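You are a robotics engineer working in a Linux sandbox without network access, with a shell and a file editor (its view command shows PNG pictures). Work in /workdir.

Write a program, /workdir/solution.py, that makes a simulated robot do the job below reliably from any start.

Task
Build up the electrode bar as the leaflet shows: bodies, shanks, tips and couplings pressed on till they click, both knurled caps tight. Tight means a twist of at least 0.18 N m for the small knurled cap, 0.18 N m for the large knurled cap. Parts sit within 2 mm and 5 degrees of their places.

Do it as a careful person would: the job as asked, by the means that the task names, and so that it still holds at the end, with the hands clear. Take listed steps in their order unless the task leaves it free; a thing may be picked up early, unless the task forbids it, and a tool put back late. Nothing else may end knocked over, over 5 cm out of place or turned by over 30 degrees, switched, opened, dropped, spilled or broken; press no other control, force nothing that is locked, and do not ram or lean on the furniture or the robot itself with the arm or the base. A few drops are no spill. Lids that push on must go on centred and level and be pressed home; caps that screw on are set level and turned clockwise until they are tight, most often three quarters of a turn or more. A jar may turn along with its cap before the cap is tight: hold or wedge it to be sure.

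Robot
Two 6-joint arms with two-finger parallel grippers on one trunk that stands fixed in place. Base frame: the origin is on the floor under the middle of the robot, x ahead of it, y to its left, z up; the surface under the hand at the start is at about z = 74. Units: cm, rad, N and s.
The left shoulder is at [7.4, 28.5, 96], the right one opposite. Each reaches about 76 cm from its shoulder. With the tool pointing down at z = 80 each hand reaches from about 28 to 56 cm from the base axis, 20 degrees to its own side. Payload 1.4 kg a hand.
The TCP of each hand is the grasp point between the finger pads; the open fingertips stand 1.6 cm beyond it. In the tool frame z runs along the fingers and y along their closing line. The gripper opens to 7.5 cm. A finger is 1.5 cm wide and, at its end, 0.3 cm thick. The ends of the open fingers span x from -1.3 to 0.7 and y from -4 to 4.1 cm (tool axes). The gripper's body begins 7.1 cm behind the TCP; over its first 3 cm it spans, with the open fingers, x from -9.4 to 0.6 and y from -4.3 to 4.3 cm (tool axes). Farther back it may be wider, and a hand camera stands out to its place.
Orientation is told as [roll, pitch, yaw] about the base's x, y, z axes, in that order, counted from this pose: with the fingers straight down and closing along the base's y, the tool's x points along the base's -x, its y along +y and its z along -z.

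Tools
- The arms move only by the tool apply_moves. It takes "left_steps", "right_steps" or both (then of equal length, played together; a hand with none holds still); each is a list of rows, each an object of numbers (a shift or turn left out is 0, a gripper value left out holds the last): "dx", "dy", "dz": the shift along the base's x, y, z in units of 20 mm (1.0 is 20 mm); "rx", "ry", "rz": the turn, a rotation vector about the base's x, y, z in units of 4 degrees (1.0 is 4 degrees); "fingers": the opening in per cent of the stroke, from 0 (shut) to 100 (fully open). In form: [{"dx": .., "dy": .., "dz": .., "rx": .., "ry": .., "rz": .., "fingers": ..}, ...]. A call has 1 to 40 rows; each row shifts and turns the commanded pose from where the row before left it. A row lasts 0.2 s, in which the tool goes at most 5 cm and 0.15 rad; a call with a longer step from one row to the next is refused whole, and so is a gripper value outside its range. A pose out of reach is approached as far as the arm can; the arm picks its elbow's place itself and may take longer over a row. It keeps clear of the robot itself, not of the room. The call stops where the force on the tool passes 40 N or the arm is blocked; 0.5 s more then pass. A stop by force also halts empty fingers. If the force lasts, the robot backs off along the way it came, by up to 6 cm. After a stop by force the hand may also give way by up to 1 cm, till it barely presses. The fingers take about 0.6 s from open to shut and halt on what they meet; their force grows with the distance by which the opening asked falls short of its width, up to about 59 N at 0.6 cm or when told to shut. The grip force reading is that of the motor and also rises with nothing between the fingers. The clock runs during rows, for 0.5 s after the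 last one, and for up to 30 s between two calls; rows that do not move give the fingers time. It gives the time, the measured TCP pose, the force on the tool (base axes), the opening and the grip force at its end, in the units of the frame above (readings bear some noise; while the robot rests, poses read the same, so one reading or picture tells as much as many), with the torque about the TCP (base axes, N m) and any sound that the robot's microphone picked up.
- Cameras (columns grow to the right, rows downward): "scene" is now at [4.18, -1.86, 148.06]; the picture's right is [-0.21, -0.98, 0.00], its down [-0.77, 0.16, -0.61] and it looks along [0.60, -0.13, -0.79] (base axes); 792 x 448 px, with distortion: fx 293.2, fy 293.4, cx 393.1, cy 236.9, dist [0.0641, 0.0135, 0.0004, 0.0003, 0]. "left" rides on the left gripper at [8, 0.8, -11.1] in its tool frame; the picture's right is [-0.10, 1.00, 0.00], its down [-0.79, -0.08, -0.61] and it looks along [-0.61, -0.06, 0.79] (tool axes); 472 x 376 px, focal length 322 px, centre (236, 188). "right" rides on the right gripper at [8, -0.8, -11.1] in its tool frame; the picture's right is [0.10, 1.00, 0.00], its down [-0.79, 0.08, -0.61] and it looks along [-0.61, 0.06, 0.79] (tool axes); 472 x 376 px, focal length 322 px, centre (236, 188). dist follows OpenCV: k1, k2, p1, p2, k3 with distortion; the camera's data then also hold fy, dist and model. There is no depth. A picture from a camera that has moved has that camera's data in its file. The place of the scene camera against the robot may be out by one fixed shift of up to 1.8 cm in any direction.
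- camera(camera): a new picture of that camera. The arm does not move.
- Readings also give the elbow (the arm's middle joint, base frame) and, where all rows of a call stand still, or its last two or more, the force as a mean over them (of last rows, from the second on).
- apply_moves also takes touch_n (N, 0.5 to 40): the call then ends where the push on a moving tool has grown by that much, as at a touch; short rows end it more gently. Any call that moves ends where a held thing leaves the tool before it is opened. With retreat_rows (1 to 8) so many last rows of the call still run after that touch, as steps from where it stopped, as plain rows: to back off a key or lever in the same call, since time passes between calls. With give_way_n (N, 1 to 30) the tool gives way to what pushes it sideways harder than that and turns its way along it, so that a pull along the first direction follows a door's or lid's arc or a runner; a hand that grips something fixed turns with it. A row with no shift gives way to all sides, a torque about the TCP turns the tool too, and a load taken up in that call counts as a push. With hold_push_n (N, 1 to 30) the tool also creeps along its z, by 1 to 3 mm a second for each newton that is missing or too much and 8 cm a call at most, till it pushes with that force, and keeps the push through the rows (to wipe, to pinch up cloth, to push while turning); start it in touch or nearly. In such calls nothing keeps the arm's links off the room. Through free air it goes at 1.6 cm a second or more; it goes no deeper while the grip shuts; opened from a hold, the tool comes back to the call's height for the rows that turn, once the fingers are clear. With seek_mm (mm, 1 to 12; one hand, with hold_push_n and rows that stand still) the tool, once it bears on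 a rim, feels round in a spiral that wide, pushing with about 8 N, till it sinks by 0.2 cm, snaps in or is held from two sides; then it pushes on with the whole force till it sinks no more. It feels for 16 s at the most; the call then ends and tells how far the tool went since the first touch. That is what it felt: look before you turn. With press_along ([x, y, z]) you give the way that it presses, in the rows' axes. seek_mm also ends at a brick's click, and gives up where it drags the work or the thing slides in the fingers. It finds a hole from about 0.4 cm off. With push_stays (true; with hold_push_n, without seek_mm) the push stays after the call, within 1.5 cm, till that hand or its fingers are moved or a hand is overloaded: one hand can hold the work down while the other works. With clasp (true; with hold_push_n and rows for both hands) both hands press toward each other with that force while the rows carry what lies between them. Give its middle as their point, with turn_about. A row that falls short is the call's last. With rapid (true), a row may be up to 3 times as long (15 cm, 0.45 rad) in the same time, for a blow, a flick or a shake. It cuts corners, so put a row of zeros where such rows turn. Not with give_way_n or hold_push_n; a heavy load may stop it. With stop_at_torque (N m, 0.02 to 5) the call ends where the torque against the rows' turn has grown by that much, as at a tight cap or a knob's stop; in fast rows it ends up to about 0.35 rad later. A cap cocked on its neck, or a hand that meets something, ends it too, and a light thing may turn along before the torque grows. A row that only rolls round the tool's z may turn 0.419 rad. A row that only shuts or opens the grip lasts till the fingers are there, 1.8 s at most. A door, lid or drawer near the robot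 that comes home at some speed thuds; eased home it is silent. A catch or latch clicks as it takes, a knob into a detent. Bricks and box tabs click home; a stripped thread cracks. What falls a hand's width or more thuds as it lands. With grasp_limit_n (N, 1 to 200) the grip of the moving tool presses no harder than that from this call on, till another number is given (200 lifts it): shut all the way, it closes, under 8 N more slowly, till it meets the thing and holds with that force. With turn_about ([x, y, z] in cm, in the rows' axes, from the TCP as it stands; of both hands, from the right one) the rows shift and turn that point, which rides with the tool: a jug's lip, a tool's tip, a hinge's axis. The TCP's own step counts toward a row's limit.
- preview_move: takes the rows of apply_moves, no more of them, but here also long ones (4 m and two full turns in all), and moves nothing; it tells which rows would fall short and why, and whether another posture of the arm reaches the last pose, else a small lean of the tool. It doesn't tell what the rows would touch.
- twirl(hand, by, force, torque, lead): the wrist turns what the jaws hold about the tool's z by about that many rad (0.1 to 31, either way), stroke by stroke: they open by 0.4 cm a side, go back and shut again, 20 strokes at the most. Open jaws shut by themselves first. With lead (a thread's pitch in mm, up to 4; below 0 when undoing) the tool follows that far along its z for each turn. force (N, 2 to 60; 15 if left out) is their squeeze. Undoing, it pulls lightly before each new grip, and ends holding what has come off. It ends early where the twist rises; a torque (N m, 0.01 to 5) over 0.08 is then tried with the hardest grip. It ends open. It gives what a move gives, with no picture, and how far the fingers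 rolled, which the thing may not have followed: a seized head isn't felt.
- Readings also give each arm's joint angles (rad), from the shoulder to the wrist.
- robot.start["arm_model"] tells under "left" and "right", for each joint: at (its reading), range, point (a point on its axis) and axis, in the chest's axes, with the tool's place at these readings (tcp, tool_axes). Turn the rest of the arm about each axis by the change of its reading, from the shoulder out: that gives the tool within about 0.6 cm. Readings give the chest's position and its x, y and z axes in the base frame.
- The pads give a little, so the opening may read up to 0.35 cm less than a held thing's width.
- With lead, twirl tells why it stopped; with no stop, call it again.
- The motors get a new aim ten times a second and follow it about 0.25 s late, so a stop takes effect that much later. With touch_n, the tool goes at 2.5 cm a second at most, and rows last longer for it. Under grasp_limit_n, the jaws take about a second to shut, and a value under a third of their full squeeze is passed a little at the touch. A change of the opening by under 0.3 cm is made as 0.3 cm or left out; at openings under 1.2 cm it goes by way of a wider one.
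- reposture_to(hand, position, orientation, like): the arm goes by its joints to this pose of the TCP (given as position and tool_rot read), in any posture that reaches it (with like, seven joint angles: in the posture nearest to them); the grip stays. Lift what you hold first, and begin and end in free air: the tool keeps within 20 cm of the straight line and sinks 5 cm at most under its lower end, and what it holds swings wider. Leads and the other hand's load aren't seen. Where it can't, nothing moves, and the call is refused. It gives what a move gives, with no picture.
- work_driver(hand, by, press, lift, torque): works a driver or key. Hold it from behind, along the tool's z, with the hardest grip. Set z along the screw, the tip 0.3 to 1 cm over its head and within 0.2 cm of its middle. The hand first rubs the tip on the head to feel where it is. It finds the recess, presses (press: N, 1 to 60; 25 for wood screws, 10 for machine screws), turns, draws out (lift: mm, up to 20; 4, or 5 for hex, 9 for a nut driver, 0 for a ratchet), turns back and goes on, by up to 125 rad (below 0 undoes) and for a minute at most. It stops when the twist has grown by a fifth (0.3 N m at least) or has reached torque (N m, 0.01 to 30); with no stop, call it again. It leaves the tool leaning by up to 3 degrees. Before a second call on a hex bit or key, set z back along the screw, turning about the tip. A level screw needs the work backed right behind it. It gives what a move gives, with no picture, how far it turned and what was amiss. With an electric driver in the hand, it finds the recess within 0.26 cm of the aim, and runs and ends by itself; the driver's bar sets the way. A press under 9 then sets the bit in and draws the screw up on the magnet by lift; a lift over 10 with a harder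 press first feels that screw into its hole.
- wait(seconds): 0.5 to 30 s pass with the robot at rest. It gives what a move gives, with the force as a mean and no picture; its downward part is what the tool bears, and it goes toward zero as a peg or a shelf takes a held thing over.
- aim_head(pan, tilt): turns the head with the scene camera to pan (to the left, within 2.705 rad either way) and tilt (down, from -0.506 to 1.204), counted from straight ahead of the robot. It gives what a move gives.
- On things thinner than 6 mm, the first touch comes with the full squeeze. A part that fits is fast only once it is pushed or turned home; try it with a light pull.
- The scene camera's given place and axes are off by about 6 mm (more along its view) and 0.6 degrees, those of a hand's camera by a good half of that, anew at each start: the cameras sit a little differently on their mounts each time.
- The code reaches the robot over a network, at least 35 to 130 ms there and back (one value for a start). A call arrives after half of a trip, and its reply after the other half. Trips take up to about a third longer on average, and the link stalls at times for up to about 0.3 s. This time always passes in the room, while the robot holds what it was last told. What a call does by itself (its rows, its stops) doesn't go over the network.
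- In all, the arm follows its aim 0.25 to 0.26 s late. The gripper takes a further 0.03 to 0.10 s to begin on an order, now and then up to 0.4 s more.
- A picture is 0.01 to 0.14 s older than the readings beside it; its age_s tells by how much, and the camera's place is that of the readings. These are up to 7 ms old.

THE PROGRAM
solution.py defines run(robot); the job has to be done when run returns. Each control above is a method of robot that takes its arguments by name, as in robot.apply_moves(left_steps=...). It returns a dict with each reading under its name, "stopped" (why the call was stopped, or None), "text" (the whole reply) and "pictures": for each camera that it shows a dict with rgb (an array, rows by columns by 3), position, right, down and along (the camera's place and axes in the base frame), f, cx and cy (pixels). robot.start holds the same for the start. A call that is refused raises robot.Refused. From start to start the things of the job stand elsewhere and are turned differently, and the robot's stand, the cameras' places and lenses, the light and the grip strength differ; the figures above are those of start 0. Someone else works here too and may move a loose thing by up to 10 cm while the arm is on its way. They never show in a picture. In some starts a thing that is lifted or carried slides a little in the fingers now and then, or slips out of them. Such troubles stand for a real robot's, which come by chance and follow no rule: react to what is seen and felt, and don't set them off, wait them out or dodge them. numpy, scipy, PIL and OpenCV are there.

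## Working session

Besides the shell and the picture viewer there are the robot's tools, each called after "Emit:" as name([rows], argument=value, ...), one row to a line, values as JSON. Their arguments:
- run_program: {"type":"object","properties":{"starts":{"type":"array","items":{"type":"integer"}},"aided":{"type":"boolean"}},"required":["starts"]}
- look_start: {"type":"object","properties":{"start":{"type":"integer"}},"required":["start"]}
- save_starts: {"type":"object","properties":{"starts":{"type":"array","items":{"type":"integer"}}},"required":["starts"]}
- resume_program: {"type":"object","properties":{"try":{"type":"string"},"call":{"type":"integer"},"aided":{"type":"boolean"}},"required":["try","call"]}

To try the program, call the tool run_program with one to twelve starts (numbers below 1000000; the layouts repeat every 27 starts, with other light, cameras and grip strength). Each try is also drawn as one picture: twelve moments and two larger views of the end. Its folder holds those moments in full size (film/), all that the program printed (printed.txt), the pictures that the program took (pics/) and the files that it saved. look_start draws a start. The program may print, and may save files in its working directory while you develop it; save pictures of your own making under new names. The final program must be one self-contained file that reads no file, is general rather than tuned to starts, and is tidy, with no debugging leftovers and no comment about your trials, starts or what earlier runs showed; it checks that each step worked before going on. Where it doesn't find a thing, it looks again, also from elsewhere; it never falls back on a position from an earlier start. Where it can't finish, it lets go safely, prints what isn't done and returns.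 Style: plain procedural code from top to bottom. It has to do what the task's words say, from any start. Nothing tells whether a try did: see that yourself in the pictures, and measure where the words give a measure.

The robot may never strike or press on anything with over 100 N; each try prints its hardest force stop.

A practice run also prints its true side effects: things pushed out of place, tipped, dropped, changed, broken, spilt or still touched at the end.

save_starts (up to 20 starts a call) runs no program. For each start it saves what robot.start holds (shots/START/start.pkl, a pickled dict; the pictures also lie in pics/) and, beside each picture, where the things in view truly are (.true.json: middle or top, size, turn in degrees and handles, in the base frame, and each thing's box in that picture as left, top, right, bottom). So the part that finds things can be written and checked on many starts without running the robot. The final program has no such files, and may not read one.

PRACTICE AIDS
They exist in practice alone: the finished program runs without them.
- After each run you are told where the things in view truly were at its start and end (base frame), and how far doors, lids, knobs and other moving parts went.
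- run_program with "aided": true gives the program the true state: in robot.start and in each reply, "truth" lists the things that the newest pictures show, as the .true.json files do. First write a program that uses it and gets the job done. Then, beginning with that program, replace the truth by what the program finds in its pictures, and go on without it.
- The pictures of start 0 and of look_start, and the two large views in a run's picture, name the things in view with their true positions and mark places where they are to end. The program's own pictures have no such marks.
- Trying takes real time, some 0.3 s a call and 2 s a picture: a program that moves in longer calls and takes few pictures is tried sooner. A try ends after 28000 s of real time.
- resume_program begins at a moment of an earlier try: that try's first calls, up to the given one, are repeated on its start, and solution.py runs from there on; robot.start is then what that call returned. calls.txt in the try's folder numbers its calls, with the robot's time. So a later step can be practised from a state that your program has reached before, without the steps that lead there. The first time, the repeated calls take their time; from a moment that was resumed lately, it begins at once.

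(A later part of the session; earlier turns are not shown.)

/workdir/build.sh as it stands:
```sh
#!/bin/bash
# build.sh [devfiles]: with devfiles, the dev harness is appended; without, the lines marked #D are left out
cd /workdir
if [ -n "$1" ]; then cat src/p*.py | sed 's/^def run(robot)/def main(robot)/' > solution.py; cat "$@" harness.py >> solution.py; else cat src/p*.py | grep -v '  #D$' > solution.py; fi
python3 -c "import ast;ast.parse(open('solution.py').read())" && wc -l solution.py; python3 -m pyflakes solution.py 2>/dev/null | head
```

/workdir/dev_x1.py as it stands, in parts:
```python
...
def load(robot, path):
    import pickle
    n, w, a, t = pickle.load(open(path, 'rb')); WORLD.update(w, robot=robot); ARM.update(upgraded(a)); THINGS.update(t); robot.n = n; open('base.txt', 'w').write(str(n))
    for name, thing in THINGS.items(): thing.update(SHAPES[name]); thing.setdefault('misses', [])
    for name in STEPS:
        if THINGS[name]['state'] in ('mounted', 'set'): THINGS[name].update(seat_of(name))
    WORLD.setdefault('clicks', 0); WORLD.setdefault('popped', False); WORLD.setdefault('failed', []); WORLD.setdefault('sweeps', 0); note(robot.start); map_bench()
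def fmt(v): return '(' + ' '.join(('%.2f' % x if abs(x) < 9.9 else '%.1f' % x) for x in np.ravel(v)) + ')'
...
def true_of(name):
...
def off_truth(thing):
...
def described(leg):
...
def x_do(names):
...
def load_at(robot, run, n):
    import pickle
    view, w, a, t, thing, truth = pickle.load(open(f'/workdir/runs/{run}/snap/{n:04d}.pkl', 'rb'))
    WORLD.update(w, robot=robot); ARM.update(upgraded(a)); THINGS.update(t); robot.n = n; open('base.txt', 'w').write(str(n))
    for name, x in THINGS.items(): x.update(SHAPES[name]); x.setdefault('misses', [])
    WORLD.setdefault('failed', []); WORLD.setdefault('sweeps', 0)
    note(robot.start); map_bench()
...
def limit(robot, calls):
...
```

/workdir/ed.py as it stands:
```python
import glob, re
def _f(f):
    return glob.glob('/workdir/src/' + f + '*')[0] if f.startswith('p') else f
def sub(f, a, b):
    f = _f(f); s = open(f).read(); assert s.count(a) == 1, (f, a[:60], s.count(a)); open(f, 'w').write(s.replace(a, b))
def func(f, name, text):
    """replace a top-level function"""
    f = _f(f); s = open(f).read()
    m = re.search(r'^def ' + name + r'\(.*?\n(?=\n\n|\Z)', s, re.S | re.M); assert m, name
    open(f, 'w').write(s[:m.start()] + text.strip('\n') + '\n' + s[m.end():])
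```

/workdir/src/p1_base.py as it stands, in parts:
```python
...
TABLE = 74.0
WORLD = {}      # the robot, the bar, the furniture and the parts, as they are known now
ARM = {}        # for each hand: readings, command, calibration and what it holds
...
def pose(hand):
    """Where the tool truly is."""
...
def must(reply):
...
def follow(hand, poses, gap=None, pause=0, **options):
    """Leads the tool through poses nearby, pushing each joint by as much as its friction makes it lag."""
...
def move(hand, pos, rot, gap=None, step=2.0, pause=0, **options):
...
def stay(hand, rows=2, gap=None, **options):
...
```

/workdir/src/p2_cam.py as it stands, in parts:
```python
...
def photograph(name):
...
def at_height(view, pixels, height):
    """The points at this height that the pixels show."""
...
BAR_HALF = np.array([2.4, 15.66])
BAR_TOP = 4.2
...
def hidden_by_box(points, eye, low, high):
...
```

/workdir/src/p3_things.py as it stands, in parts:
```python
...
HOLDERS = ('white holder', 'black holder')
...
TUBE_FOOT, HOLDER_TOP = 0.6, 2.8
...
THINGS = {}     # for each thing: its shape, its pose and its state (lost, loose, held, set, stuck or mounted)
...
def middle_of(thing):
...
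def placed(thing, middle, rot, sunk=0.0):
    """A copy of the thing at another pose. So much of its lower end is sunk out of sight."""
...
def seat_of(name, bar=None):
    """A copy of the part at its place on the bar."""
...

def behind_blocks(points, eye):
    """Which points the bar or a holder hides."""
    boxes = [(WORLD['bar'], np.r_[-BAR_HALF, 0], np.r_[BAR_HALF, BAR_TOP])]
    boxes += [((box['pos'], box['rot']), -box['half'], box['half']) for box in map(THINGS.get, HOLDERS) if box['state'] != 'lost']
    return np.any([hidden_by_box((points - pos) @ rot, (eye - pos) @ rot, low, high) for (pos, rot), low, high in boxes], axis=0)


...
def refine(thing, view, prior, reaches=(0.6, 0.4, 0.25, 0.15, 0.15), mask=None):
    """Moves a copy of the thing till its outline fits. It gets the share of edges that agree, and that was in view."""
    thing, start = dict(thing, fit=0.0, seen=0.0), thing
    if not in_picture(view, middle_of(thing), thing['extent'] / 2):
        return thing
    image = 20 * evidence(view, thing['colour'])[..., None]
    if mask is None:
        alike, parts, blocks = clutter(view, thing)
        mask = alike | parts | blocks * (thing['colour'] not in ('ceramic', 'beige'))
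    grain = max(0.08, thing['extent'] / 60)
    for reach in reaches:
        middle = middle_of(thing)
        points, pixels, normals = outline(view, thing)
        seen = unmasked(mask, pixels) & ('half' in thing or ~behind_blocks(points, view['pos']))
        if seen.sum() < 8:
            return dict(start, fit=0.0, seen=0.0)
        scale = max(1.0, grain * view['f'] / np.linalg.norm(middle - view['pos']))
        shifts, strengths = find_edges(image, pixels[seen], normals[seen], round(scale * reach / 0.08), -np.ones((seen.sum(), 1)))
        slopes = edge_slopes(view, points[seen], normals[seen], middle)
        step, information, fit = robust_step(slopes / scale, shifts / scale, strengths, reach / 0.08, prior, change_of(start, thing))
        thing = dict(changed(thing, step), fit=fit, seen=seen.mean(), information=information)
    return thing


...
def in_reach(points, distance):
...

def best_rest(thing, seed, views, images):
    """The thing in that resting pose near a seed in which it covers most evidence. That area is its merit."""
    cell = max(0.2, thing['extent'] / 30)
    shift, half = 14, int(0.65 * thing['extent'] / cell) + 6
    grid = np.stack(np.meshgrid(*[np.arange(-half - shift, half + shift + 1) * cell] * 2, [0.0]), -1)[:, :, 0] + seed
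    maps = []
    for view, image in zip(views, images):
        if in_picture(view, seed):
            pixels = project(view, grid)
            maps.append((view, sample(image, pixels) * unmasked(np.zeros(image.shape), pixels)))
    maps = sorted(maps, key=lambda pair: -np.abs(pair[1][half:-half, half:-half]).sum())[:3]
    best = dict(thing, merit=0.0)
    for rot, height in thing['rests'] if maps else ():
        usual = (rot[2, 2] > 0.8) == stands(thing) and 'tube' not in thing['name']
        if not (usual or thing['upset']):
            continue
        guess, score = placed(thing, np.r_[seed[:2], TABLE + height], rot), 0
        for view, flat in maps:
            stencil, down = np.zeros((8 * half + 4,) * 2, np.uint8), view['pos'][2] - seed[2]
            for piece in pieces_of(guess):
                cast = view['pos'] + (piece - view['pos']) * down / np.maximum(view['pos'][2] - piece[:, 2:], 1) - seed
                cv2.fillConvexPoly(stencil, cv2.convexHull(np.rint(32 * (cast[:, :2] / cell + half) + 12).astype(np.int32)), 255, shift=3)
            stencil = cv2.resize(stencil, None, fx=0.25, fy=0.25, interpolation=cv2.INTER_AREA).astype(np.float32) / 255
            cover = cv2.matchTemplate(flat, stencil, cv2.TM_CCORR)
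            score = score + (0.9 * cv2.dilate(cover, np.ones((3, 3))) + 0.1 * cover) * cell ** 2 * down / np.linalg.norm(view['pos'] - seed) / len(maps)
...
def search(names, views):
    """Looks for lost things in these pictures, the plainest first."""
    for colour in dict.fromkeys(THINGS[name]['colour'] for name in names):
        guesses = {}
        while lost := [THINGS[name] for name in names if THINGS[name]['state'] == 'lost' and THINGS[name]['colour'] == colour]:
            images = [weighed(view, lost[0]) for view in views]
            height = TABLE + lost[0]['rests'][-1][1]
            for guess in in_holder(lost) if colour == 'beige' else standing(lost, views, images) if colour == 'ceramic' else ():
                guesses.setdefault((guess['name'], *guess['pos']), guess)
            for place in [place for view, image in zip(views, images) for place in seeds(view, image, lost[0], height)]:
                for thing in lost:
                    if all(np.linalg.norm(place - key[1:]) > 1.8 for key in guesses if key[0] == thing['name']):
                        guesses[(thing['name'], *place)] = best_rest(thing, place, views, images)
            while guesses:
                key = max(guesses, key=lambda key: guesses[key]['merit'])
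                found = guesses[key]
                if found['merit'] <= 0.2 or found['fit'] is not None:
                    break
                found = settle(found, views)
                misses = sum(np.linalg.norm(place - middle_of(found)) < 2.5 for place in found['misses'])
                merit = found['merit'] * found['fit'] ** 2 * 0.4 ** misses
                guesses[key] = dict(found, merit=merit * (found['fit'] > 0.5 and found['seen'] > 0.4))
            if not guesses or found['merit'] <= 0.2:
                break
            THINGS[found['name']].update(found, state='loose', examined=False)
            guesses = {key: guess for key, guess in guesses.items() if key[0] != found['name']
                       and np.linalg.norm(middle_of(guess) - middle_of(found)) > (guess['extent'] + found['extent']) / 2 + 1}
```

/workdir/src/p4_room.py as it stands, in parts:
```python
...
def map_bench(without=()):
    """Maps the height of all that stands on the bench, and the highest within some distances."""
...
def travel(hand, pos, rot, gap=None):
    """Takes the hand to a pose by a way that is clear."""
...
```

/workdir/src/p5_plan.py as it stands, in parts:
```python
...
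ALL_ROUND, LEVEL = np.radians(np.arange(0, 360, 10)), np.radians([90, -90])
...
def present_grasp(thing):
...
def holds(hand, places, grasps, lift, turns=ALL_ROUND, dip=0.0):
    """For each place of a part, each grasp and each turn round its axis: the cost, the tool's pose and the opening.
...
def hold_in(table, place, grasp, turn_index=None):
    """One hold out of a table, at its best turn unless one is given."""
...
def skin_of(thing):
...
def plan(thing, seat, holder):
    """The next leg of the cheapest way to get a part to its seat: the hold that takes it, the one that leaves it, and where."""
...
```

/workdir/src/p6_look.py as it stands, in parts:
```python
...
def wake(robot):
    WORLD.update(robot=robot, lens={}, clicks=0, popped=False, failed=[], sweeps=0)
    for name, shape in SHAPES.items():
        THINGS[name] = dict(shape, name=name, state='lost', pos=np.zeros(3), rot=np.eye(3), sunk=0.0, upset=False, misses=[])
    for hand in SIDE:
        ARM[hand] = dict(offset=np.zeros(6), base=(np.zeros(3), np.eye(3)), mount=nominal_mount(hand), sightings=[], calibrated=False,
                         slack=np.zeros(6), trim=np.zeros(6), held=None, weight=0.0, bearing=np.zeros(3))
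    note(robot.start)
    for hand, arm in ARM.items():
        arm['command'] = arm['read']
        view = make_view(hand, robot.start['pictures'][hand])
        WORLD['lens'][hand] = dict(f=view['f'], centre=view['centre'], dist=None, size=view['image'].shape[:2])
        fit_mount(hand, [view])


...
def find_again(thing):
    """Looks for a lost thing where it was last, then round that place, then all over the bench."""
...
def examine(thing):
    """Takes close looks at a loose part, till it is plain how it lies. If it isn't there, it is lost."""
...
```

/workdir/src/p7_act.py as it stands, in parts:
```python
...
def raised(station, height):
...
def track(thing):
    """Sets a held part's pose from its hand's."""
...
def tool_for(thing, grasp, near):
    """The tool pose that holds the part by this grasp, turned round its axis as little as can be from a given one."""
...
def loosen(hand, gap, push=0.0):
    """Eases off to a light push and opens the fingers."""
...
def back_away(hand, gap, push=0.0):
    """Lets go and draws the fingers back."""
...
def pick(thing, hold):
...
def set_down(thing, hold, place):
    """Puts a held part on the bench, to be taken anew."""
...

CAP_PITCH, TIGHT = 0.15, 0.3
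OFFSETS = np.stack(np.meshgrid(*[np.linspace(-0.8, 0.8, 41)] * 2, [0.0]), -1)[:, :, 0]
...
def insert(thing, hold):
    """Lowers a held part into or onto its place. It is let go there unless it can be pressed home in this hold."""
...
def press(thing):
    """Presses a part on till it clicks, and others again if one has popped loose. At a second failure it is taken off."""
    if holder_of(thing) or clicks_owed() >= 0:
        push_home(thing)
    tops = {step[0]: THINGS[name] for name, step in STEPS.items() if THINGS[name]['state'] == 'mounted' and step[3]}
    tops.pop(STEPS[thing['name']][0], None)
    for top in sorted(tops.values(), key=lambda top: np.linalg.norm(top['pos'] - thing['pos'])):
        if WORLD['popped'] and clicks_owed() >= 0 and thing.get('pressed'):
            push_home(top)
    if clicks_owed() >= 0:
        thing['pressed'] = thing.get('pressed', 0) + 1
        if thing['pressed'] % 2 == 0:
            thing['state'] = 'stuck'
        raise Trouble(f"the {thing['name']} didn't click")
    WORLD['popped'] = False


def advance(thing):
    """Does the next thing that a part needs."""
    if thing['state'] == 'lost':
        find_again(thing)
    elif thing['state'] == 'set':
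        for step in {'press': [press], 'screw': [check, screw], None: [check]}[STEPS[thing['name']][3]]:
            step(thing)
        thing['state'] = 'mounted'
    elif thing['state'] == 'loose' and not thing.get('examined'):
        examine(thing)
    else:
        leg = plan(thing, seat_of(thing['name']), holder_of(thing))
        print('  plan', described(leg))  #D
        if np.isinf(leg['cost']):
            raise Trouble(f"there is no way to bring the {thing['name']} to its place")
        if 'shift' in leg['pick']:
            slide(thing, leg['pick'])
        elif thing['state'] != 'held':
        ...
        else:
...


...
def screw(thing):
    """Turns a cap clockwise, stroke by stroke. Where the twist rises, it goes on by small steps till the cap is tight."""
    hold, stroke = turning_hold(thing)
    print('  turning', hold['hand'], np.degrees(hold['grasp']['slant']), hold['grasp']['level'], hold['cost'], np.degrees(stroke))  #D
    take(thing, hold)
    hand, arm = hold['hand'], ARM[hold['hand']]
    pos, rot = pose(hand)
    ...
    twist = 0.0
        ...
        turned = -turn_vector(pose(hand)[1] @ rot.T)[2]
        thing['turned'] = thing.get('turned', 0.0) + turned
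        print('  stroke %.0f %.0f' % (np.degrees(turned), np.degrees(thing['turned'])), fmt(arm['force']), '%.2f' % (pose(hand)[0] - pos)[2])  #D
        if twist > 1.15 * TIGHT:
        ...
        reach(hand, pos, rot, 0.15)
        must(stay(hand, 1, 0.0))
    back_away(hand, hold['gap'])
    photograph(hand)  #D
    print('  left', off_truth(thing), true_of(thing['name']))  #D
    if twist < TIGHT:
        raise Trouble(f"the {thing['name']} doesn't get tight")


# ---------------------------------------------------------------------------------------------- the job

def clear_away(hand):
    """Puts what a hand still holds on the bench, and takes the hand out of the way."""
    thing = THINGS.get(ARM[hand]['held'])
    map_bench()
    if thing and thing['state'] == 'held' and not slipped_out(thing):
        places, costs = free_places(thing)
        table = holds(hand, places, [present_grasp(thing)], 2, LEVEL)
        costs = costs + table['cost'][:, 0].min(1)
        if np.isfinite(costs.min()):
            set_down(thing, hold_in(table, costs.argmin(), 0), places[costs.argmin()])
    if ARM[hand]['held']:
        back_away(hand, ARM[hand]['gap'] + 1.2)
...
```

```bash
cd /workdir && python3 dig.py 037_start37 'short shank' -v | grep -v resync | sed -n '4,20p' | cut -c1-170;  python3 dig.py 037_start37 'small body' -v | grep -v resync | sed -n '4,22p' | cut -c1-170; grep -B12 -A6 "pop" runs/037_start42/out.txt | cut -c1-150
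```

```text
== short shank t 1207.8
  examine (54.2 3.41 75.3) fit 0.95 seen 1.00 lead 0.35 T[-0.13 -0.09 -0.06 t99/99] #741
  examine (54.3 3.56 75.5) fit 0.96 seen 1.00 lead 0.33 T[-0.04 0.06 0.08 t99/99] #746
  plan 6.8 l s112 l2.2 c1.6 yaw-10 -> l s112 l2.2 c0.6 yaw-90 (42.0 21.0 75.1)
  take 0.00 0.33 (-0.12 0.02 -0.01) T[-0.16 0.08 0.06 t98/99] #750
  TROUBLE the short shank isn't between the fingers 750
  examine (54.3 3.56 75.5) fit 0.97 seen 1.00 lead 0.33 T[0.03 0.06 0.08 t99/99] #754
  examine (54.3 3.57 75.5) fit 0.96 seen 1.00 lead 0.32 T[0.01 0.07 0.06 t99/99] #757
  bred rate_grips left cost 1.9 reach 0.78 room 0.50 depth 0.58 width 2.2 (-18.1 25.3 5.05) (4.72 -0.08 0.72)
  bred rate_grips right cost 1.6 reach 0.82 room 0.50 depth 0.59 width 2.1 (-22.8 1.23 27.9) (3.41 -0.21 0.59)
  plan 1.6 r snan l3.4 c1.6 yaw-23 -> l s125 l3.7 c0.8 yaw-90 (42.0 21.0 75.1)
  take 0.93 0.56 (-0.13 0.02 0.01) T[-0.12 0.08 0.06 t99/99] #764
  #767 shut 2.15 err (0.02 0.16 0.11) 0.2deg gap 2.15
  held 0.29 (0.06 -0.01 0.04) 1.0deg T[-0.16 0.17 0.35 t101/100] #769
  plan 4.1 r sinf l0.0 cinf yaw-28 -> r sinf l0.0 c0.1 yaw-90 (39.0 -24.0 75.1)
  held 0.84 (-0.03 -0.00 0.15) 1.0deg T[0.03 0.09 0.12 t91/90] #772
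  #775 down err (0.06 -0.07 0.05) 0.2deg gap 2.15
== small body t 115.5
  examine (37.5 -25.8 75.3) fit 0.92 seen 1.00 lead 0.40 T[-0.02 0.25 -0.02 t90/90] #79
  plan 4.9 r s90 l1.8 c0.0 yaw39 -> r s90 l1.8 c0.0 yaw90 (39.0 -24.0 75.3)
  take 0.84 0.96 (-0.08 -0.13 -0.13) T[-0.10 0.12 -0.15 t90/90] #83
  #86 shut 2.56 err (-0.12 -0.02 -0.11) 0.2deg gap 2.52
  held 0.92 (0.03 0.01 -0.07) 0.1deg T[-0.18 0.08 -0.12 t90/90] #88
  plan 5.0 r sinf l0.0 c0.0 yaw39 -> r sinf l0.0 c0.2 yaw90 (39.0 -24.0 75.3)
  held 0.82 (-0.01 0.00 0.02) -0.1deg T[-0.06 0.15 -0.09 t90/90] #91
  #93 down err (-0.14 -0.04 -0.15) 0.2deg gap 2.52
  examine (39.2 -24.1 75.3) fit 0.93 seen 1.00 lead 0.44 T[-0.23 0.08 -0.02 t90/90] #100
  plan 2.7 l s-40 l3.3 c1.5 yaw-90 -> l s-40 l3.3 c1.3 yaw70 
  take 1.00 0.99 (0.15 0.19 0.19) T[-0.07 0.27 0.17 t92/90] #105
  #109 shut 2.56 err (-0.18 -0.11 0.11) 0.6deg gap 2.49
  held 0.80 (0.08 0.00 0.06) 0.4deg T[-0.26 0.14 0.24 t91/90] #111
  plan 0.6 l sinf l0.0 c0.8 yaw-91 -> l sinf l0.0 c0.6 yaw70 
   !! #112 t=183.9 ['stopped in row 10 (left hand): the held thing left the tool; the commanded pose is now the measured one']
  TROUBLE stopped in row 10 (left hand): the held thing left the tool; the commanded pose is now the measured one 112
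  examine (38.9 -13.0 75.3) fit 0.86 seen 1.00 lead 0.41 T[-0.10 0.17 -0.02 t90/90] #119
  plan 3.6 l s-48 l3.3 c1.6 yaw-83 -> l s-48 l3.3 c2.1 yaw-150 
  plan 1.4 l s40 l1.5 c0.5 yaw89 -> l s40 l1.5 c0.9 yaw-30 
  take 1.00 0.92 (0.01 -0.12 0.10) T[-0.15 0.31 0.14 t0/0] #1173
  #1178 shut 1.94 err (-0.00 -0.03 -0.06) 0.3deg gap 1.87
  held 0.87 (0.02 -0.00 0.05) 0.0deg T[-0.15 0.28 0.10 t0/0] #1180
  plan 0.9 l sinf l0.0 c0.5 yaw-71 -> l sinf l0.0 c0.9 yaw-50 
  resync l (0.32 1.79 -1.24 -0.30 0.64 0.22) (0.30 1.61 -0.30 -0.57 0.55 0.22) bend 34 1182
  seat (0.04 -0.19 0.02) (-0.11 -0.10)
  held 0.86 (-0.03 -0.01 0.03) -0.6deg T[0.10 0.05 0.14 t0/0] #1188
  peck 0.98 (0.50 0.20) from (0.26 -0.20 1.67) to (0.25 -0.30 0.75) F (-1.20 2.20 14.4)
  held 0.88 (0.00 0.00 -0.02) -0.0deg T[0.01 -0.08 0.19 t0/1] #1199
  peck 0.98 (0.04 -0.19) from (-0.07 0.10 1.08) to (-0.29 0.26 0.22) F (-2.60 2.70 13.5)
  in (-0.29 0.26 0.22) F (-2.60 2.70 13.5)
   !! #1209 t=1877.8 apply_moves {} ['heard: pop']
   !! #1210 t=1878.9 apply_moves {} ['heard: snap']
  left T[-0.01 0.17 -0.47 t0/3]
  resync l (-0.58 -0.04 -2.09 1.65 -0.01 -0.61) (-0.59 -0.02 -2.11 1.65 -0.01 -0.63) bend 86 1214
  over (0.66 0.67 0.36 0.69 0.48 0.39) 1.00 (0.00 0.04 0.05) T[-0.01 0.17 -0.47 t0/3] #1218
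  #1223 shut 1.94 err (0.01 -0.05 -0.10) 0.2deg gap 1.9
  lever 4.0 reach 50.7
```

```bash
cd /workdir && cat > tmp/capstat.py <<'EOF'
import sys,re,glob,numpy as np
for r in sys.argv[1:]:
  out=[]
  for f in sorted(glob.glob(f'runs/{r}_*/out.txt')):
    last=None; tw=[]; early=[]
    for l in open(f):
        m=re.match(r'  stroke (\S+) (\S+)',l)
        if m:
            last=m[2]
            if tw: early.append((last,max(tw)))
            tw=[]
        m=re.match(r'    twist (\S+)',l)
        if m: tw.append(float(m[1]))
        if l.startswith('==') and last: out.append('/'.join(f'{a}:{b:.2f}' for a,b in early)); last=None; early=[]
  print(r,' '.join(out))
EOF
python3 tmp/capstat.py 037 033; grep -h -A12 "turning" runs/037_start18/out.txt | head -30 | cut -c1-120; grep -h "left.*knurled" runs/037_start18/out.txt | cut -c1-600
```

```text
037 1102:0.52 1098:0.44 1117:0.34/1131:0.46 1103:0.44 1098:0.44 1101:0.45 1095:0.43 1140:0.47 1088:0.50 1088:0.50 1113:0.46 1097:0.53 1109:0.45 1098:0.47 1111:0.45 1098:0.43 1108:0.44 1102:0.43 1121:0.39 1101:0.44 1104:0.49 1110:0.46
033 1097:0.45 1111:0.50 1118:0.43 1097:0.49 1105:0.47 1109:0.50 1113:0.50 1106:0.54 1102:0.43 1110:0.48 1120:0.53 1101:0.45 1108:0.47 1112:0.47 1101:0.50 1108:0.43 1102:0.55 1125:0.45 1092:0.44 1096:0.52 1103:0.50
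  turning left 10.0 2.0 1.4039503443744497 119.99999999999999
  resync r (0.53 0.22 0.31 -0.13 -0.02 0.92) (0.48 0.24 0.29 -0.09 -0.12 0.87) bend 87 437
  over (0.62 0.95 0.94 0.41 0.37 0.37 0.33 0.28) 1.00 (0.01 0.00 0.04) T[-0.04 -0.15 -0.02 t0/0] #443
  #447 shut 2.54 err (0.09 -0.01 -0.00) 0.3deg gap 2.51
  stroke 117 117 (6.80 -4.30 4.50) -0.08
  stroke 117 234 (-4.10 1.70 3.70) -0.10
  stroke 117 350 (8.50 -5.20 4.20) -0.20
  stroke 117 467 (-1.70 0.50 3.60) -0.22
  stroke 117 584 (2.60 -2.60 3.70) 0.05
  stroke 117 700 (-9.20 3.90 2.00) -0.20
  stroke 117 817 (-3.90 0.80 2.00) -0.03
  stroke 117 934 (-1.50 -0.50 2.60) -0.25
  stroke 117 1051 (-4.00 2.70 1.00) -0.27
--
  turning left 10.0 2.0 1.731571375861737 119.99999999999999
  over (0.63 0.95 0.98 0.39 0.35 0.29 0.28 0.24) 1.00 (0.01 -0.03 0.08) T[-0.06 -0.15 -0.02 t0/0] #577
  #581 shut 3.34 err (-0.04 0.01 -0.08) 0.1deg gap 3.32
  stroke 117 117 (-6.20 4.60 3.20) -0.14
  stroke 117 233 (1.30 0.10 3.30) -0.45
  stroke 116 350 (5.40 -5.00 3.90) -0.21
  stroke 117 467 (-3.30 3.90 0.60) -0.53
  stroke 117 583 (3.10 -2.10 3.10) -0.34
  stroke 117 700 (-4.20 3.30 2.80) -0.08
  stroke 117 816 (-7.50 5.70 2.30) -0.17
  stroke 117 933 (0.10 0.50 3.00) -0.24
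  stroke 117 1050 (-12.0 9.60 -0.60) -0.68
   !! #655 t=1053.0 apply_moves {'stop_at_torque': 0.3} ['stopped in row 10 (left hand): the torque grew by the amount a
  left T[-0.04 -0.15 0.38 t0/0] [{'name': 'small knurled cap', 'centre': [48.0, 7.2, 81.7], 'size': [2.6, 2.6, 2.8], 'yaw': 94.0, 'tilt': 0, 'foot_top_z': [80.3, 83.1]}]
  left T[-0.06 -0.15 0.38 t0/0] [{'name': 'large knurled cap', 'centre': [48.0, 0.8, 81.7], 'size': [3.4, 3.4, 2.8], 'yaw': 153.0, 'tilt': 0, 'foot_top_z': [80.3, 83.1]}]
```

```bash
cd /workdir && cat > /tmp/e6.py <<'EOF'
import sys; sys.path.insert(0,'/workdir')
from ed import *
# parts that have fallen onto a block
sub('p3', '''def behind_blocks(points, eye):
    """Which points the bar or a holder hides."""
    boxes = [(WORLD['bar'], np.r_[-BAR_HALF, 0], np.r_[BAR_HALF, BAR_TOP])]
    boxes += [((box['pos'], box['rot']), -box['half'], box['half']) for box in map(THINGS.get, HOLDERS) if box['state'] != 'lost']
    return np.any([hidden_by_box((points - pos) @ rot, (eye - pos) @ rot, low, high) for (pos, rot), low, high in boxes], axis=0)
''', '''def block_boxes():
    """The bar and the holders: each one's pose, and its lowest and highest corner."""
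    holders = [(box['pos'], box['rot'], -box['half'], box['half']) for box in map(THINGS.get, HOLDERS) if box['state'] != 'lost']
    return [(*WORLD['bar'], np.r_[-BAR_HALF, 0], np.r_[BAR_HALF, BAR_TOP]), *holders]


def behind_blocks(points, eye):
    """Which points the bar or a holder hides."""
    return np.any([hidden_by_box((points - pos) @ rot, (eye - pos) @ rot, low, high) for pos, rot, low, high in block_boxes()], axis=0)


def ground_under(point):
    """The height of the bench, or of the block that stands there."""
    return TABLE + max(np.all(np.abs((point - pos) @ rot)[:2] < high[:2]) * (high - low)[2] for pos, rot, low, high in block_boxes())
''')
sub('p3', "        mask = alike | parts | blocks * (thing['colour'] not in ('ceramic', 'beige'))\n",
"        mask = alike | parts | blocks * bool(thing['colour'] not in ('ceramic', 'beige') and middle_of(thing)[2] < TABLE + HOLDER_TOP)\n")
func('p3', 'seeds', '''
def seeds(view, image, thing, fallen):
    """The places on the bench where patches of the picture could be the thing. If it has fallen, it may be on a block."""
    patches = cv2.morphologyEx((image > 0.45).astype(np.uint8), cv2.MORPH_CLOSE, np.ones((3, 3), np.uint8))
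    count, labels, stats, _ = cv2.connectedComponentsWithStats(patches)
    depth = cv2.blur(patches.astype(np.float32), (2 * int(thing['extent']) + 3,) * 2)
    grounds = [TABLE] + [TABLE + (high - low)[2] for *_, low, high in block_boxes() if fallen]
    for label, ground in product(np.flatnonzero(stats[:, 4] > 12)[1:], grounds):
        rows, columns = np.nonzero(labels == label)
        weights = depth[rows, columns] ** 4
        place = at_height(view, np.array([columns @ weights, rows @ weights]) / weights.sum(), ground + thing['rests'][-1][1])
        area = stats[label, 4] * (np.linalg.norm(place - view['pos']) / view['f']) ** 2
        if 0.03 < area / thing['extent'] ** 2 < 8 and in_reach(place, 90 if 'half' in thing else 74) and ground in (TABLE, ground_under(place)):
            yield place, ground
''')
sub('p3', "def best_rest(thing, seed, views, images):", "def best_rest(thing, seed, ground, views, images):")
sub('p3', "placed(thing, np.r_[seed[:2], TABLE + height], rot), 0", "placed(thing, np.r_[seed[:2], ground + height], rot), 0")
sub('p3', "            height = TABLE + lost[0]['rests'][-1][1]\n", "            fallen = any(thing['upset'] for thing in lost)\n")
sub('p3', "            for place in [place for view, image in zip(views, images) for place in seeds(view, image, lost[0], height)]:", 
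"            for place, ground in [seed for view, image in zip(views, images) for seed in seeds(view, image, lost[0], fallen)]:")
sub('p3', "best_rest(thing, place, views, images)", "best_rest(thing, place, ground, views, images)")
# a cap that binds too early
sub('p7', "CAP_PITCH, TIGHT = 0.15, 0.3", "CAP_PITCH, CAP_TURNS, TIGHT = 0.15, 2.4, 0.3")
sub('p7', '''    """Turns a cap clockwise, stroke by stroke. Where the twist rises, it goes on by small steps till the cap is tight."""
''', '''    """Turns a cap clockwise, stroke by stroke. Where the twist rises, it goes on by small steps till the cap is tight.

    A cap that binds too soon sits cocked. It is undone, to be set on anew.
    """
''')
sub('p7', """        thing['turned'] = thing.get('turned', 0.0) + turned
""", """        thing['turned'] += turned
""")
sub('p7', """        must(stay(hand, 1, 0.0))
    back_away(hand, hold['gap'])
    photograph(hand)  #D
    print('  left', off_truth(thing), true_of(thing['name']))  #D
    if twist < TIGHT:
""", """        must(stay(hand, 1, 0.0))
    if twist > TIGHT and thing['turned'] < CAP_TURNS * 2 * np.pi:
        for _ in range(int(thing['turned'] / stroke) + 2):
            loosen(hand, hold['gap'])
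            must(follow(hand, arc[::2], pause=1))
            must(stay(hand, 1, 0.0))
            must(follow(hand, arc[::-2]))
            arc = [raised(station, CAP_PITCH * stroke / (2 * np.pi)) for station in arc]
        thing.update(state='stuck', turned=0.0)
    back_away(hand, hold['gap'])
    photograph(hand)  #D
    print('  left', off_truth(thing))  #D
    if twist < TIGHT or thing['state'] == 'stuck':
""")
sub('p6', """        THINGS[name] = dict(shape, name=name, state='lost', pos=np.zeros(3), rot=np.eye(3), sunk=0.0, upset=False, misses=[])
""", """        THINGS[name] = dict(shape, name=name, state='lost', pos=np.zeros(3), rot=np.eye(3), sunk=0.0,
                            upset=False, examined=False, misses=[], presses=0, turned=0.0)
""")
sub('p7', "thing.get('pressed'):", "thing['presses']:")
sub('p7', "        thing['pressed'] = thing.get('pressed', 0) + 1\n        if thing['pressed'] % 2 == 0:", "        thing['presses'] += 1\n        if thing['presses'] % 2 == 0:")
sub('p7', "not thing.get('examined')", "not thing['examined']")
# letting go at the end
sub('p7', """        table = holds(hand, places, [present_grasp(thing)], 2, LEVEL)
        costs = costs + table['cost'][:, 0].min(1)
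        if np.isfinite(costs.min()):
            set_down(thing, hold_in(table, costs.argmin(), 0), places[costs.argmin()])
""", """        table = holds(hand, places, [present_grasp(thing)], 2)
        costs = costs + table['cost'][:, 0].min(1)
        if np.isfinite(costs.min()):
            set_down(thing, hold_in(table, costs.argmin(), 0), places[costs.argmin()])
        else:
            move(hand, *raised(pose(hand), TABLE - skin_of(track(thing))[:, 2].min()), step=0.4, touch_n=5)
""")
EOF
python3 /tmp/e6.py; sed -i "s/x.setdefault('misses', \[\])/x.setdefault('misses', []); x.setdefault('presses', 0); x.setdefault('turned', 0.0); x.setdefault('examined', False)/; s/thing.setdefault('misses', \[\])/thing.setdefault('misses', []); thing.setdefault('presses', 0); thing.setdefault('turned', 0.0); thing.setdefault('examined', False)/" dev_x1.py lib.py
cat runs/037_start44/saved.txt | tr '\n' ';'; cat > dev_m.py <<'EOF'
def drop_on(name, spot, yaw):
    thing = THINGS[name]; examine(thing); leg = plan(thing, seat_of(name), None); pick(thing, leg['pick']); hand = leg['pick']['hand']
    rot, height = thing['rests'][1 + yaw]
    place = placed(thing, np.r_[spot[:2], ground_under(spot) + height + 0.5], rot)
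    map_bench(); table = holds(hand, [place], [present_grasp(thing)], 2)
    if np.isinf(table['cost'].min()):
        place = dict(thing, pos=thing['pos'] + np.r_[spot[:2], ground_under(spot) + thing['length'] / 2 + 0.5] - middle_of(thing)); tool = tool_for(place, thing['grasp'], pose(hand))
    else: tool = hold_in(table, 0, 0)['tool']
    travel(hand, *raised(tool, 3)); move(hand, *tool, pause=2); track(thing); back_away(hand, ARM[hand]['gap'] + 1.5); thing.update(state='lost', upset=True)
    find_again(thing); print('FOUND', fmt(middle_of(thing)), off_truth(thing))
def main(robot):
    if robot.start['time'] < 200:
        load(robot, '/workdir/runs/037_start44/state_survey.pkl'); limit(robot, 330)
        drop_on('small body', THINGS['white holder']['pos'] + [0, 0, 0], 6)
        drop_on('blue coupling', THINGS['black holder']['pos'] + [4, 0, 0], 6)
        drop_on('large pin', WORLD['bar'][0] + [0, -12, 0], 6)
        x_do(['small body', 'blue coupling'])
        t = THINGS['large pin']; examine(t); print(described(plan(t, seat_of('large pin'), None)))
    else:
        load(robot, '/workdir/runs/037_start44/state_small_cap_set.pkl'); limit(robot, 400)
        old = back_away
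        def once(*a):
            if THINGS['small cap']['state'] == 'stuck': globals()['CAP_TURNS'] = 2.4
            old(*a)
        globals().update(CAP_TURNS=4, back_away=once)
        x_do(['small cap'])
EOF
./build.sh dev_x1.py dev_m.py
```

```text
survey 78;small body set 173;small body 192;large body set 215;large body 228;small bush set 256;small bush 257;large bush set 325;large bush 326;small pin set 355;small pin 361;large pin set 396;large pin 397;small cap set 424;small cap 519;large cap set 554;large cap 638;long tube set 668;long tube 669;short tube set 703;short tube 704;long shank set 749;long shank 766;short shank set 809;short shank 822;first tip set 855;first tip 871;second tip set 899;second tip 905;blue coupling set 941;blue coupling 957;red coupling set 1126;red coupling 1141;end 1143;2384 solution.py
```

Emit:
resume_program(try="037_start44", call=78, aided=true)

```text
start 44: the program ran to its end; ended at 115 s after 0 calls; force stops 0; side effects: none; picture: runs/043_start44/film.png
truly, at the start (base frame, cm): long water tube middle [48.4, 27.9, 78.5], turned -91.0 degrees; short water tube middle [54.4, 27.8, 77.5], turned -91.0 degrees; small insulating bush middle [56.2, 3.7, 75.4], turned 105.0 degrees; small ceramic pin middle [36.7, -19.3, 76.1], turned 176.0 degrees; large insulating bush middle [31.9, -22.5, 75.4], turned 119.0 degrees; large ceramic pin middle [35.0, -32.8, 76.1], turned -125.0 degrees; long copper shank middle [55.9, -6.8, 75.1], turned -35.0 degrees; domed welding tip middle [60.9, -4.9, 75.1], turned -72.0 degrees; short copper shank middle [39.5, -5.2, 75.1], turned -160.0 degrees; domed welding tip middle [59.8, -15.5, 75.1], turned 163.0 degrees; small electrode body middle [36.1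, -6.1, 75.3], turned -50.0 degrees; small knurled cap middle [34.4, -14.5, 75.4], turned -172.0 degrees; large electrode body middle [40.2, -34.6, 75.7], turned -91.0 degrees; large knurled cap middle [45.7, -19.3, 75.4], turned 117.0 degrees; blue water coupling middle [31.8, 18.2, 75.0], turned 90.0 degrees; red water coupling middle [61.3, 9.4, 75.0], turned -147.0 degrees
truly, at the end (base frame, cm): long water tube middle [48.4, 27.9, 78.5], turned -91.0 degrees; short water tube middle [54.4, 27.8, 77.5], turned -91.0 degrees; small insulating bush middle [56.2, 3.7, 75.4], turned 105.0 degrees; small ceramic pin middle [36.7, -19.3, 76.1], turned 176.0 degrees; large insulating bush middle [31.9, -22.5, 75.4], turned 119.0 degrees; large ceramic pin middle [35.0, -32.8, 76.1], turned -125.0 degrees; long copper shank middle [55.9, -6.8, 75.1], turned -35.0 degrees; domed welding tip middle [60.9, -4.9, 75.1], turned -72.0 degrees; short copper shank middle [39.5, -5.2, 75.1], turned -160.0 degrees; domed welding tip middle [59.8, -15.5, 75.1], turned 163.0 degrees; small electrode body middle [36.1, -6.1, 75.3], turned -50.0 degrees; small knurled cap middle [34.4, -14.5, 75.4], turned -172.0 degrees; large electrode body middle [40.2, -34.6, 75.7], turned -91.0 degrees; large knurled cap middle [45.7, -19.3, 75.4], turned 117.0 degrees; blue water coupling middle [31.8, 18.2, 75.0], turned 90.0 degrees; red water coupling middle [61.3, 9.4, 75.0], turned -147.0 degrees
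```

```bash
cd /workdir && tail -12 runs/043_start44/out.txt | cut -c1-160
```

```text
ENDED Trouble('the right hand finds no place to look from')
real 0 cpu 0
```

```bash
cd /workdir && grep "^bar" runs/037_*/out.txt | cut -c1-150; sed -i "s/thing = THINGS\[name\]; examine(thing); leg/thing = THINGS[name]\n    if thing['state'] == 'lost': find_again(thing)\n    examine(thing); leg/" dev_m.py && ./build.sh dev_x1.py dev_m.py
```

```text
runs/037_start18/out.txt:bar (48.0 3.85 74.0) (0.00 0.00 -0.12) lost []
runs/037_start19/out.txt:bar (48.0 -1.06 74.0) (0.00 0.00 0.32) lost []
runs/037_start28/out.txt:bar (48.0 -11.1 74.0) (0.00 0.00 0.20) lost ['long tube']
runs/037_start29/out.txt:bar (48.0 -11.1 74.0) (0.00 0.00 0.06) lost []
runs/037_start30/out.txt:bar (48.0 -11.3 74.0) (0.00 0.00 0.22) lost ['long tube']
runs/037_start32/out.txt:bar (48.0 8.92 74.0) (0.00 0.00 0.02) lost []
runs/037_start34/out.txt:bar (53.0 4.19 74.0) (0.00 0.00 -0.27) lost []
runs/037_start35/out.txt:bar (53.0 -5.95 74.0) (0.00 0.00 -0.37) lost []
runs/037_start37/out.txt:bar (48.1 -0.86 74.0) (0.00 0.00 0.05) lost []
runs/037_start38/out.txt:bar (48.0 -10.8 74.0) (0.00 0.00 0.25) lost []
runs/037_start42/out.txt:bar (53.0 -0.93 74.0) (0.00 0.00 0.29) lost []
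runs/037_start44/out.txt:bar (48.1 -0.81 74.0) (0.00 0.00 -0.29) lost ['small body', 'short shank']
2386 solution.py
```

```bash
cd /workdir && ls && cat build.sh && cat dev_m.py && ls runs | tail -20 && wc -l src/*
```

```text
__pycache__
barfit.py
build.sh
calls.py
dev.py
dev_m.py
dev_survey.py
dev_x1.py
dig.py
ed.py
harness.py
kfit.py
kin.py
lib.py
mont.py
moved.py
pics
runs
shots
solution.py
src
start0
tmp
tr.py
vis.py
#!/bin/bash
# build.sh [devfiles]: with devfiles, the dev harness is appended; without, the lines marked #D are left out
cd /workdir
if [ -n "$1" ]; then cat src/p*.py | sed 's/^def run(robot)/def main(robot)/' > solution.py; cat "$@" harness.py >> solution.py; else cat src/p*.py | grep -v '  #D$' > solution.py; fi
python3 -c "import ast;ast.parse(open('solution.py').read())" && wc -l solution.py; python3 -m pyflakes solution.py 2>/dev/null | head
def drop_on(name, spot, yaw):
    thing = THINGS[name]
    if thing['state'] == 'lost': find_again(thing)
    examine(thing); leg = plan(thing, seat_of(name), None); pick(thing, leg['pick']); hand = leg['pick']['hand']
    rot, height = thing['rests'][1 + yaw]
    place = placed(thing, np.r_[spot[:2], ground_under(spot) + height + 0.5], rot)
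    map_bench(); table = holds(hand, [place], [present_grasp(thing)], 2)
    if np.isinf(table['cost'].min()):
        place = dict(thing, pos=thing['pos'] + np.r_[spot[:2], ground_under(spot) + thing['length'] / 2 + 0.5] - middle_of(thing)); tool = tool_for(place, thing['grasp'], pose(hand))
    else: tool = hold_in(table, 0, 0)['tool']
    travel(hand, *raised(tool, 3)); move(hand, *tool, pause=2); track(thing); back_away(hand, ARM[hand]['gap'] + 1.5); thing.update(state='lost', upset=True)
    find_again(thing); print('FOUND', fmt(middle_of(thing)), off_truth(thing))
def main(robot):
    if robot.start['time'] < 200:
        load(robot, '/workdir/runs/037_start44/state_survey.pkl'); limit(robot, 330)
        drop_on('small body', THINGS['white holder']['pos'] + [0, 0, 0], 6)
        drop_on('blue coupling', THINGS['black holder']['pos'] + [4, 0, 0], 6)
        drop_on('large pin', WORLD['bar'][0] + [0, -12, 0], 6)
        x_do(['small body', 'blue coupling'])
        t = THINGS['large pin']; examine(t); print(described(plan(t, seat_of('large pin'), None)))
    else:
        load(robot, '/workdir/runs/037_start44/state_small_cap_set.pkl'); limit(robot, 400)
        old = back_away
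        def once(*a):
            if THINGS['small cap']['state'] == 'stuck': globals()['CAP_TURNS'] = 2.4
            old(*a)
        globals().update(CAP_TURNS=4, back_away=once)
        x_do(['small cap'])
035_start7
036_start7
037_start18
037_start19
037_start28
037_start29
037_start30
037_start32
037_start34
037_start35
037_start37
037_start38
037_start42
037_start44
038_start32
039_start35
040_start34
041_start44
042_start44
043_start44
   261 src/p1_base.py
   411 src/p2_cam.py
   411 src/p3_things.py
   221 src/p4_room.py
   256 src/p5_plan.py
   189 src/p6_look.py
   501 src/p7_act.py
  2250 total
```

Emit:
resume_program(try="037_start44", call=78, aided=true)

```text
start 44: the program ran to its end; ended at 203 s after 65 calls; force stops 0; side effects: none; picture: runs/044_start44/film.png
truly, at the start (base frame, cm): long water tube middle [48.4, 27.9, 78.5], turned -91.0 degrees; short water tube middle [54.4, 27.8, 77.5], turned -91.0 degrees; small insulating bush middle [56.2, 3.7, 75.4], turned 105.0 degrees; small ceramic pin middle [36.7, -19.3, 76.1], turned 176.0 degrees; large insulating bush middle [31.9, -22.5, 75.4], turned 119.0 degrees; large ceramic pin middle [35.0, -32.8, 76.1], turned -125.0 degrees; long copper shank middle [55.9, -6.8, 75.1], turned -35.0 degrees; domed welding tip middle [60.9, -4.9, 75.1], turned -72.0 degrees; short copper shank middle [39.5, -5.2, 75.1], turned -160.0 degrees; domed welding tip middle [59.8, -15.5, 75.1], turned 163.0 degrees; small electrode body middle [36.1, -6.1, 75.3], turned -50.0 degrees; small knurled cap middle [34.4, -14.5, 75.4], turned -172.0 degrees; large electrode body middle [40.2, -34.6, 75.7], turned -91.0 degrees; large knurled cap middle [45.7, -19.3, 75.4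], turned 117.0 degrees; blue water coupling middle [31.8, 18.2, 75.0], turned 90.0 degrees; red water coupling middle [61.3, 9.4, 75.0], turned -147.0 degrees
truly, at the end (base frame, cm): long water tube middle [48.5, 27.9, 78.5], turned -91.0 degrees; short water tube middle [54.4, 27.8, 77.5], turned -91.0 degrees; small insulating bush middle [56.2, 3.7, 75.4], turned 105.0 degrees; small ceramic pin middle [36.7, -19.3, 76.1], turned 176.0 degrees; large insulating bush middle [31.9, -22.5, 75.4], turned 119.0 degrees; large ceramic pin middle [35.0, -32.8, 76.1], turned -125.0 degrees; long copper shank middle [55.9, -6.8, 75.1], turned -35.0 degrees; domed welding tip middle [60.9, -4.9, 75.1], turned -72.0 degrees; short copper shank middle [39.5, -5.2, 75.1], turned -160.0 degrees; domed welding tip middle [59.8, -15.5, 75.1], turned 163.0 degrees; small electrode body middle [36.1, -6.1, 75.3], turned -50.0 degrees; small knurled cap middle [34.4, -14.5, 75.4], turned -172.0 degrees; large electrode body middle [40.2, -34.6, 75.7], turned -91.0 degrees; large knurled cap middle [45.7, -19.3, 75.4], turned 117.0 degrees; blue water coupling middle [31.8, 18.2, 75.0], turned 90.0 degrees; red water coupling middle [61.3, 9.4, 75.0], turned -147.0 degrees
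```

Emit:
resume_program(try="037_start44", call=424, aided=true)

```text
start 44: the program ran to its end; ended at 1197 s after 284 calls; force stops 0; side effects: none; picture: runs/045_start44/film.png
truly, at the start (base frame, cm): long water tube middle [48.4, 27.9, 78.5], turned -91.0 degrees; short water tube middle [54.4, 27.8, 77.5], turned -91.0 degrees; small insulating bush middle [56.2, 3.7, 75.4], turned 105.0 degrees; small ceramic pin middle [36.7, -19.3, 76.1], turned 176.0 degrees; large insulating bush middle [31.9, -22.5, 75.4], turned 119.0 degrees; large ceramic pin middle [35.0, -32.8, 76.1], turned -125.0 degrees; long copper shank middle [55.9, -6.8, 75.1], turned -35.0 degrees; domed welding tip middle [60.9, -4.9, 75.1], turned -72.0 degrees; short copper shank middle [39.5, -5.2, 75.1], turned -160.0 degrees; domed welding tip middle [59.8, -15.5, 75.1], turned 163.0 degrees; small electrode body middle [36.1, -6.1, 75.3], turned -50.0 degrees; small knurled cap middle [34.4, -14.5, 75.4], turned -172.0 degrees; large electrode body middle [40.2, -34.6, 75.7], turned -91.0 degrees; large knurled cap middle [45.7, -19.3, 75.4], turned 117.0 degrees; blue water coupling middle [31.8, 18.2, 75.0], turned 90.0 degrees; red water coupling middle [61.3, 9.4, 75.0], turned -147.0 degrees
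truly, at the end (base frame, cm): long water tube middle [48.4, 27.9, 78.5], turned -91.0 degrees; short water tube middle [54.4, 27.8, 77.5], turned -91.0 degrees; small ceramic pin middle [48.0, 2.2, 82.5], turned -163.0 degrees; large insulating bush middle [48.0, -4.2, 80.6], turned -169.0 degrees; large ceramic pin middle [48.0, -4.2, 82.5], turned 67.0 degrees; long copper shank middle [55.9, -6.8, 75.1], turned -35.0 degrees; domed welding tip middle [60.9, -4.9, 75.1], turned -72.0 degrees; short copper shank middle [39.5, -5.2, 75.1], turned -160.0 degrees; domed welding tip middle [59.8, -15.5, 75.1], turned 163.0 degrees; small electrode body middle [48.0, 2.2, 78.8], turned 114.0 degrees; small knurled cap middle [48.0, 2.2, 81.7], turned -130.0 degrees; large electrode body middle [48.0, -4.2, 78.8], turned 141.0 degrees; large knurled cap middle [45.7, -19.3, 75.4], turned 117.0 degrees; blue water coupling middle [31.8, 18.2, 75.0], turned 90.0 degrees; red water coupling middle [61.3, 9.4, 75.0], turned -147.0 degrees; black shank holder middle [54.4, 25.0, 75.4], turned -91.0 degrees
```

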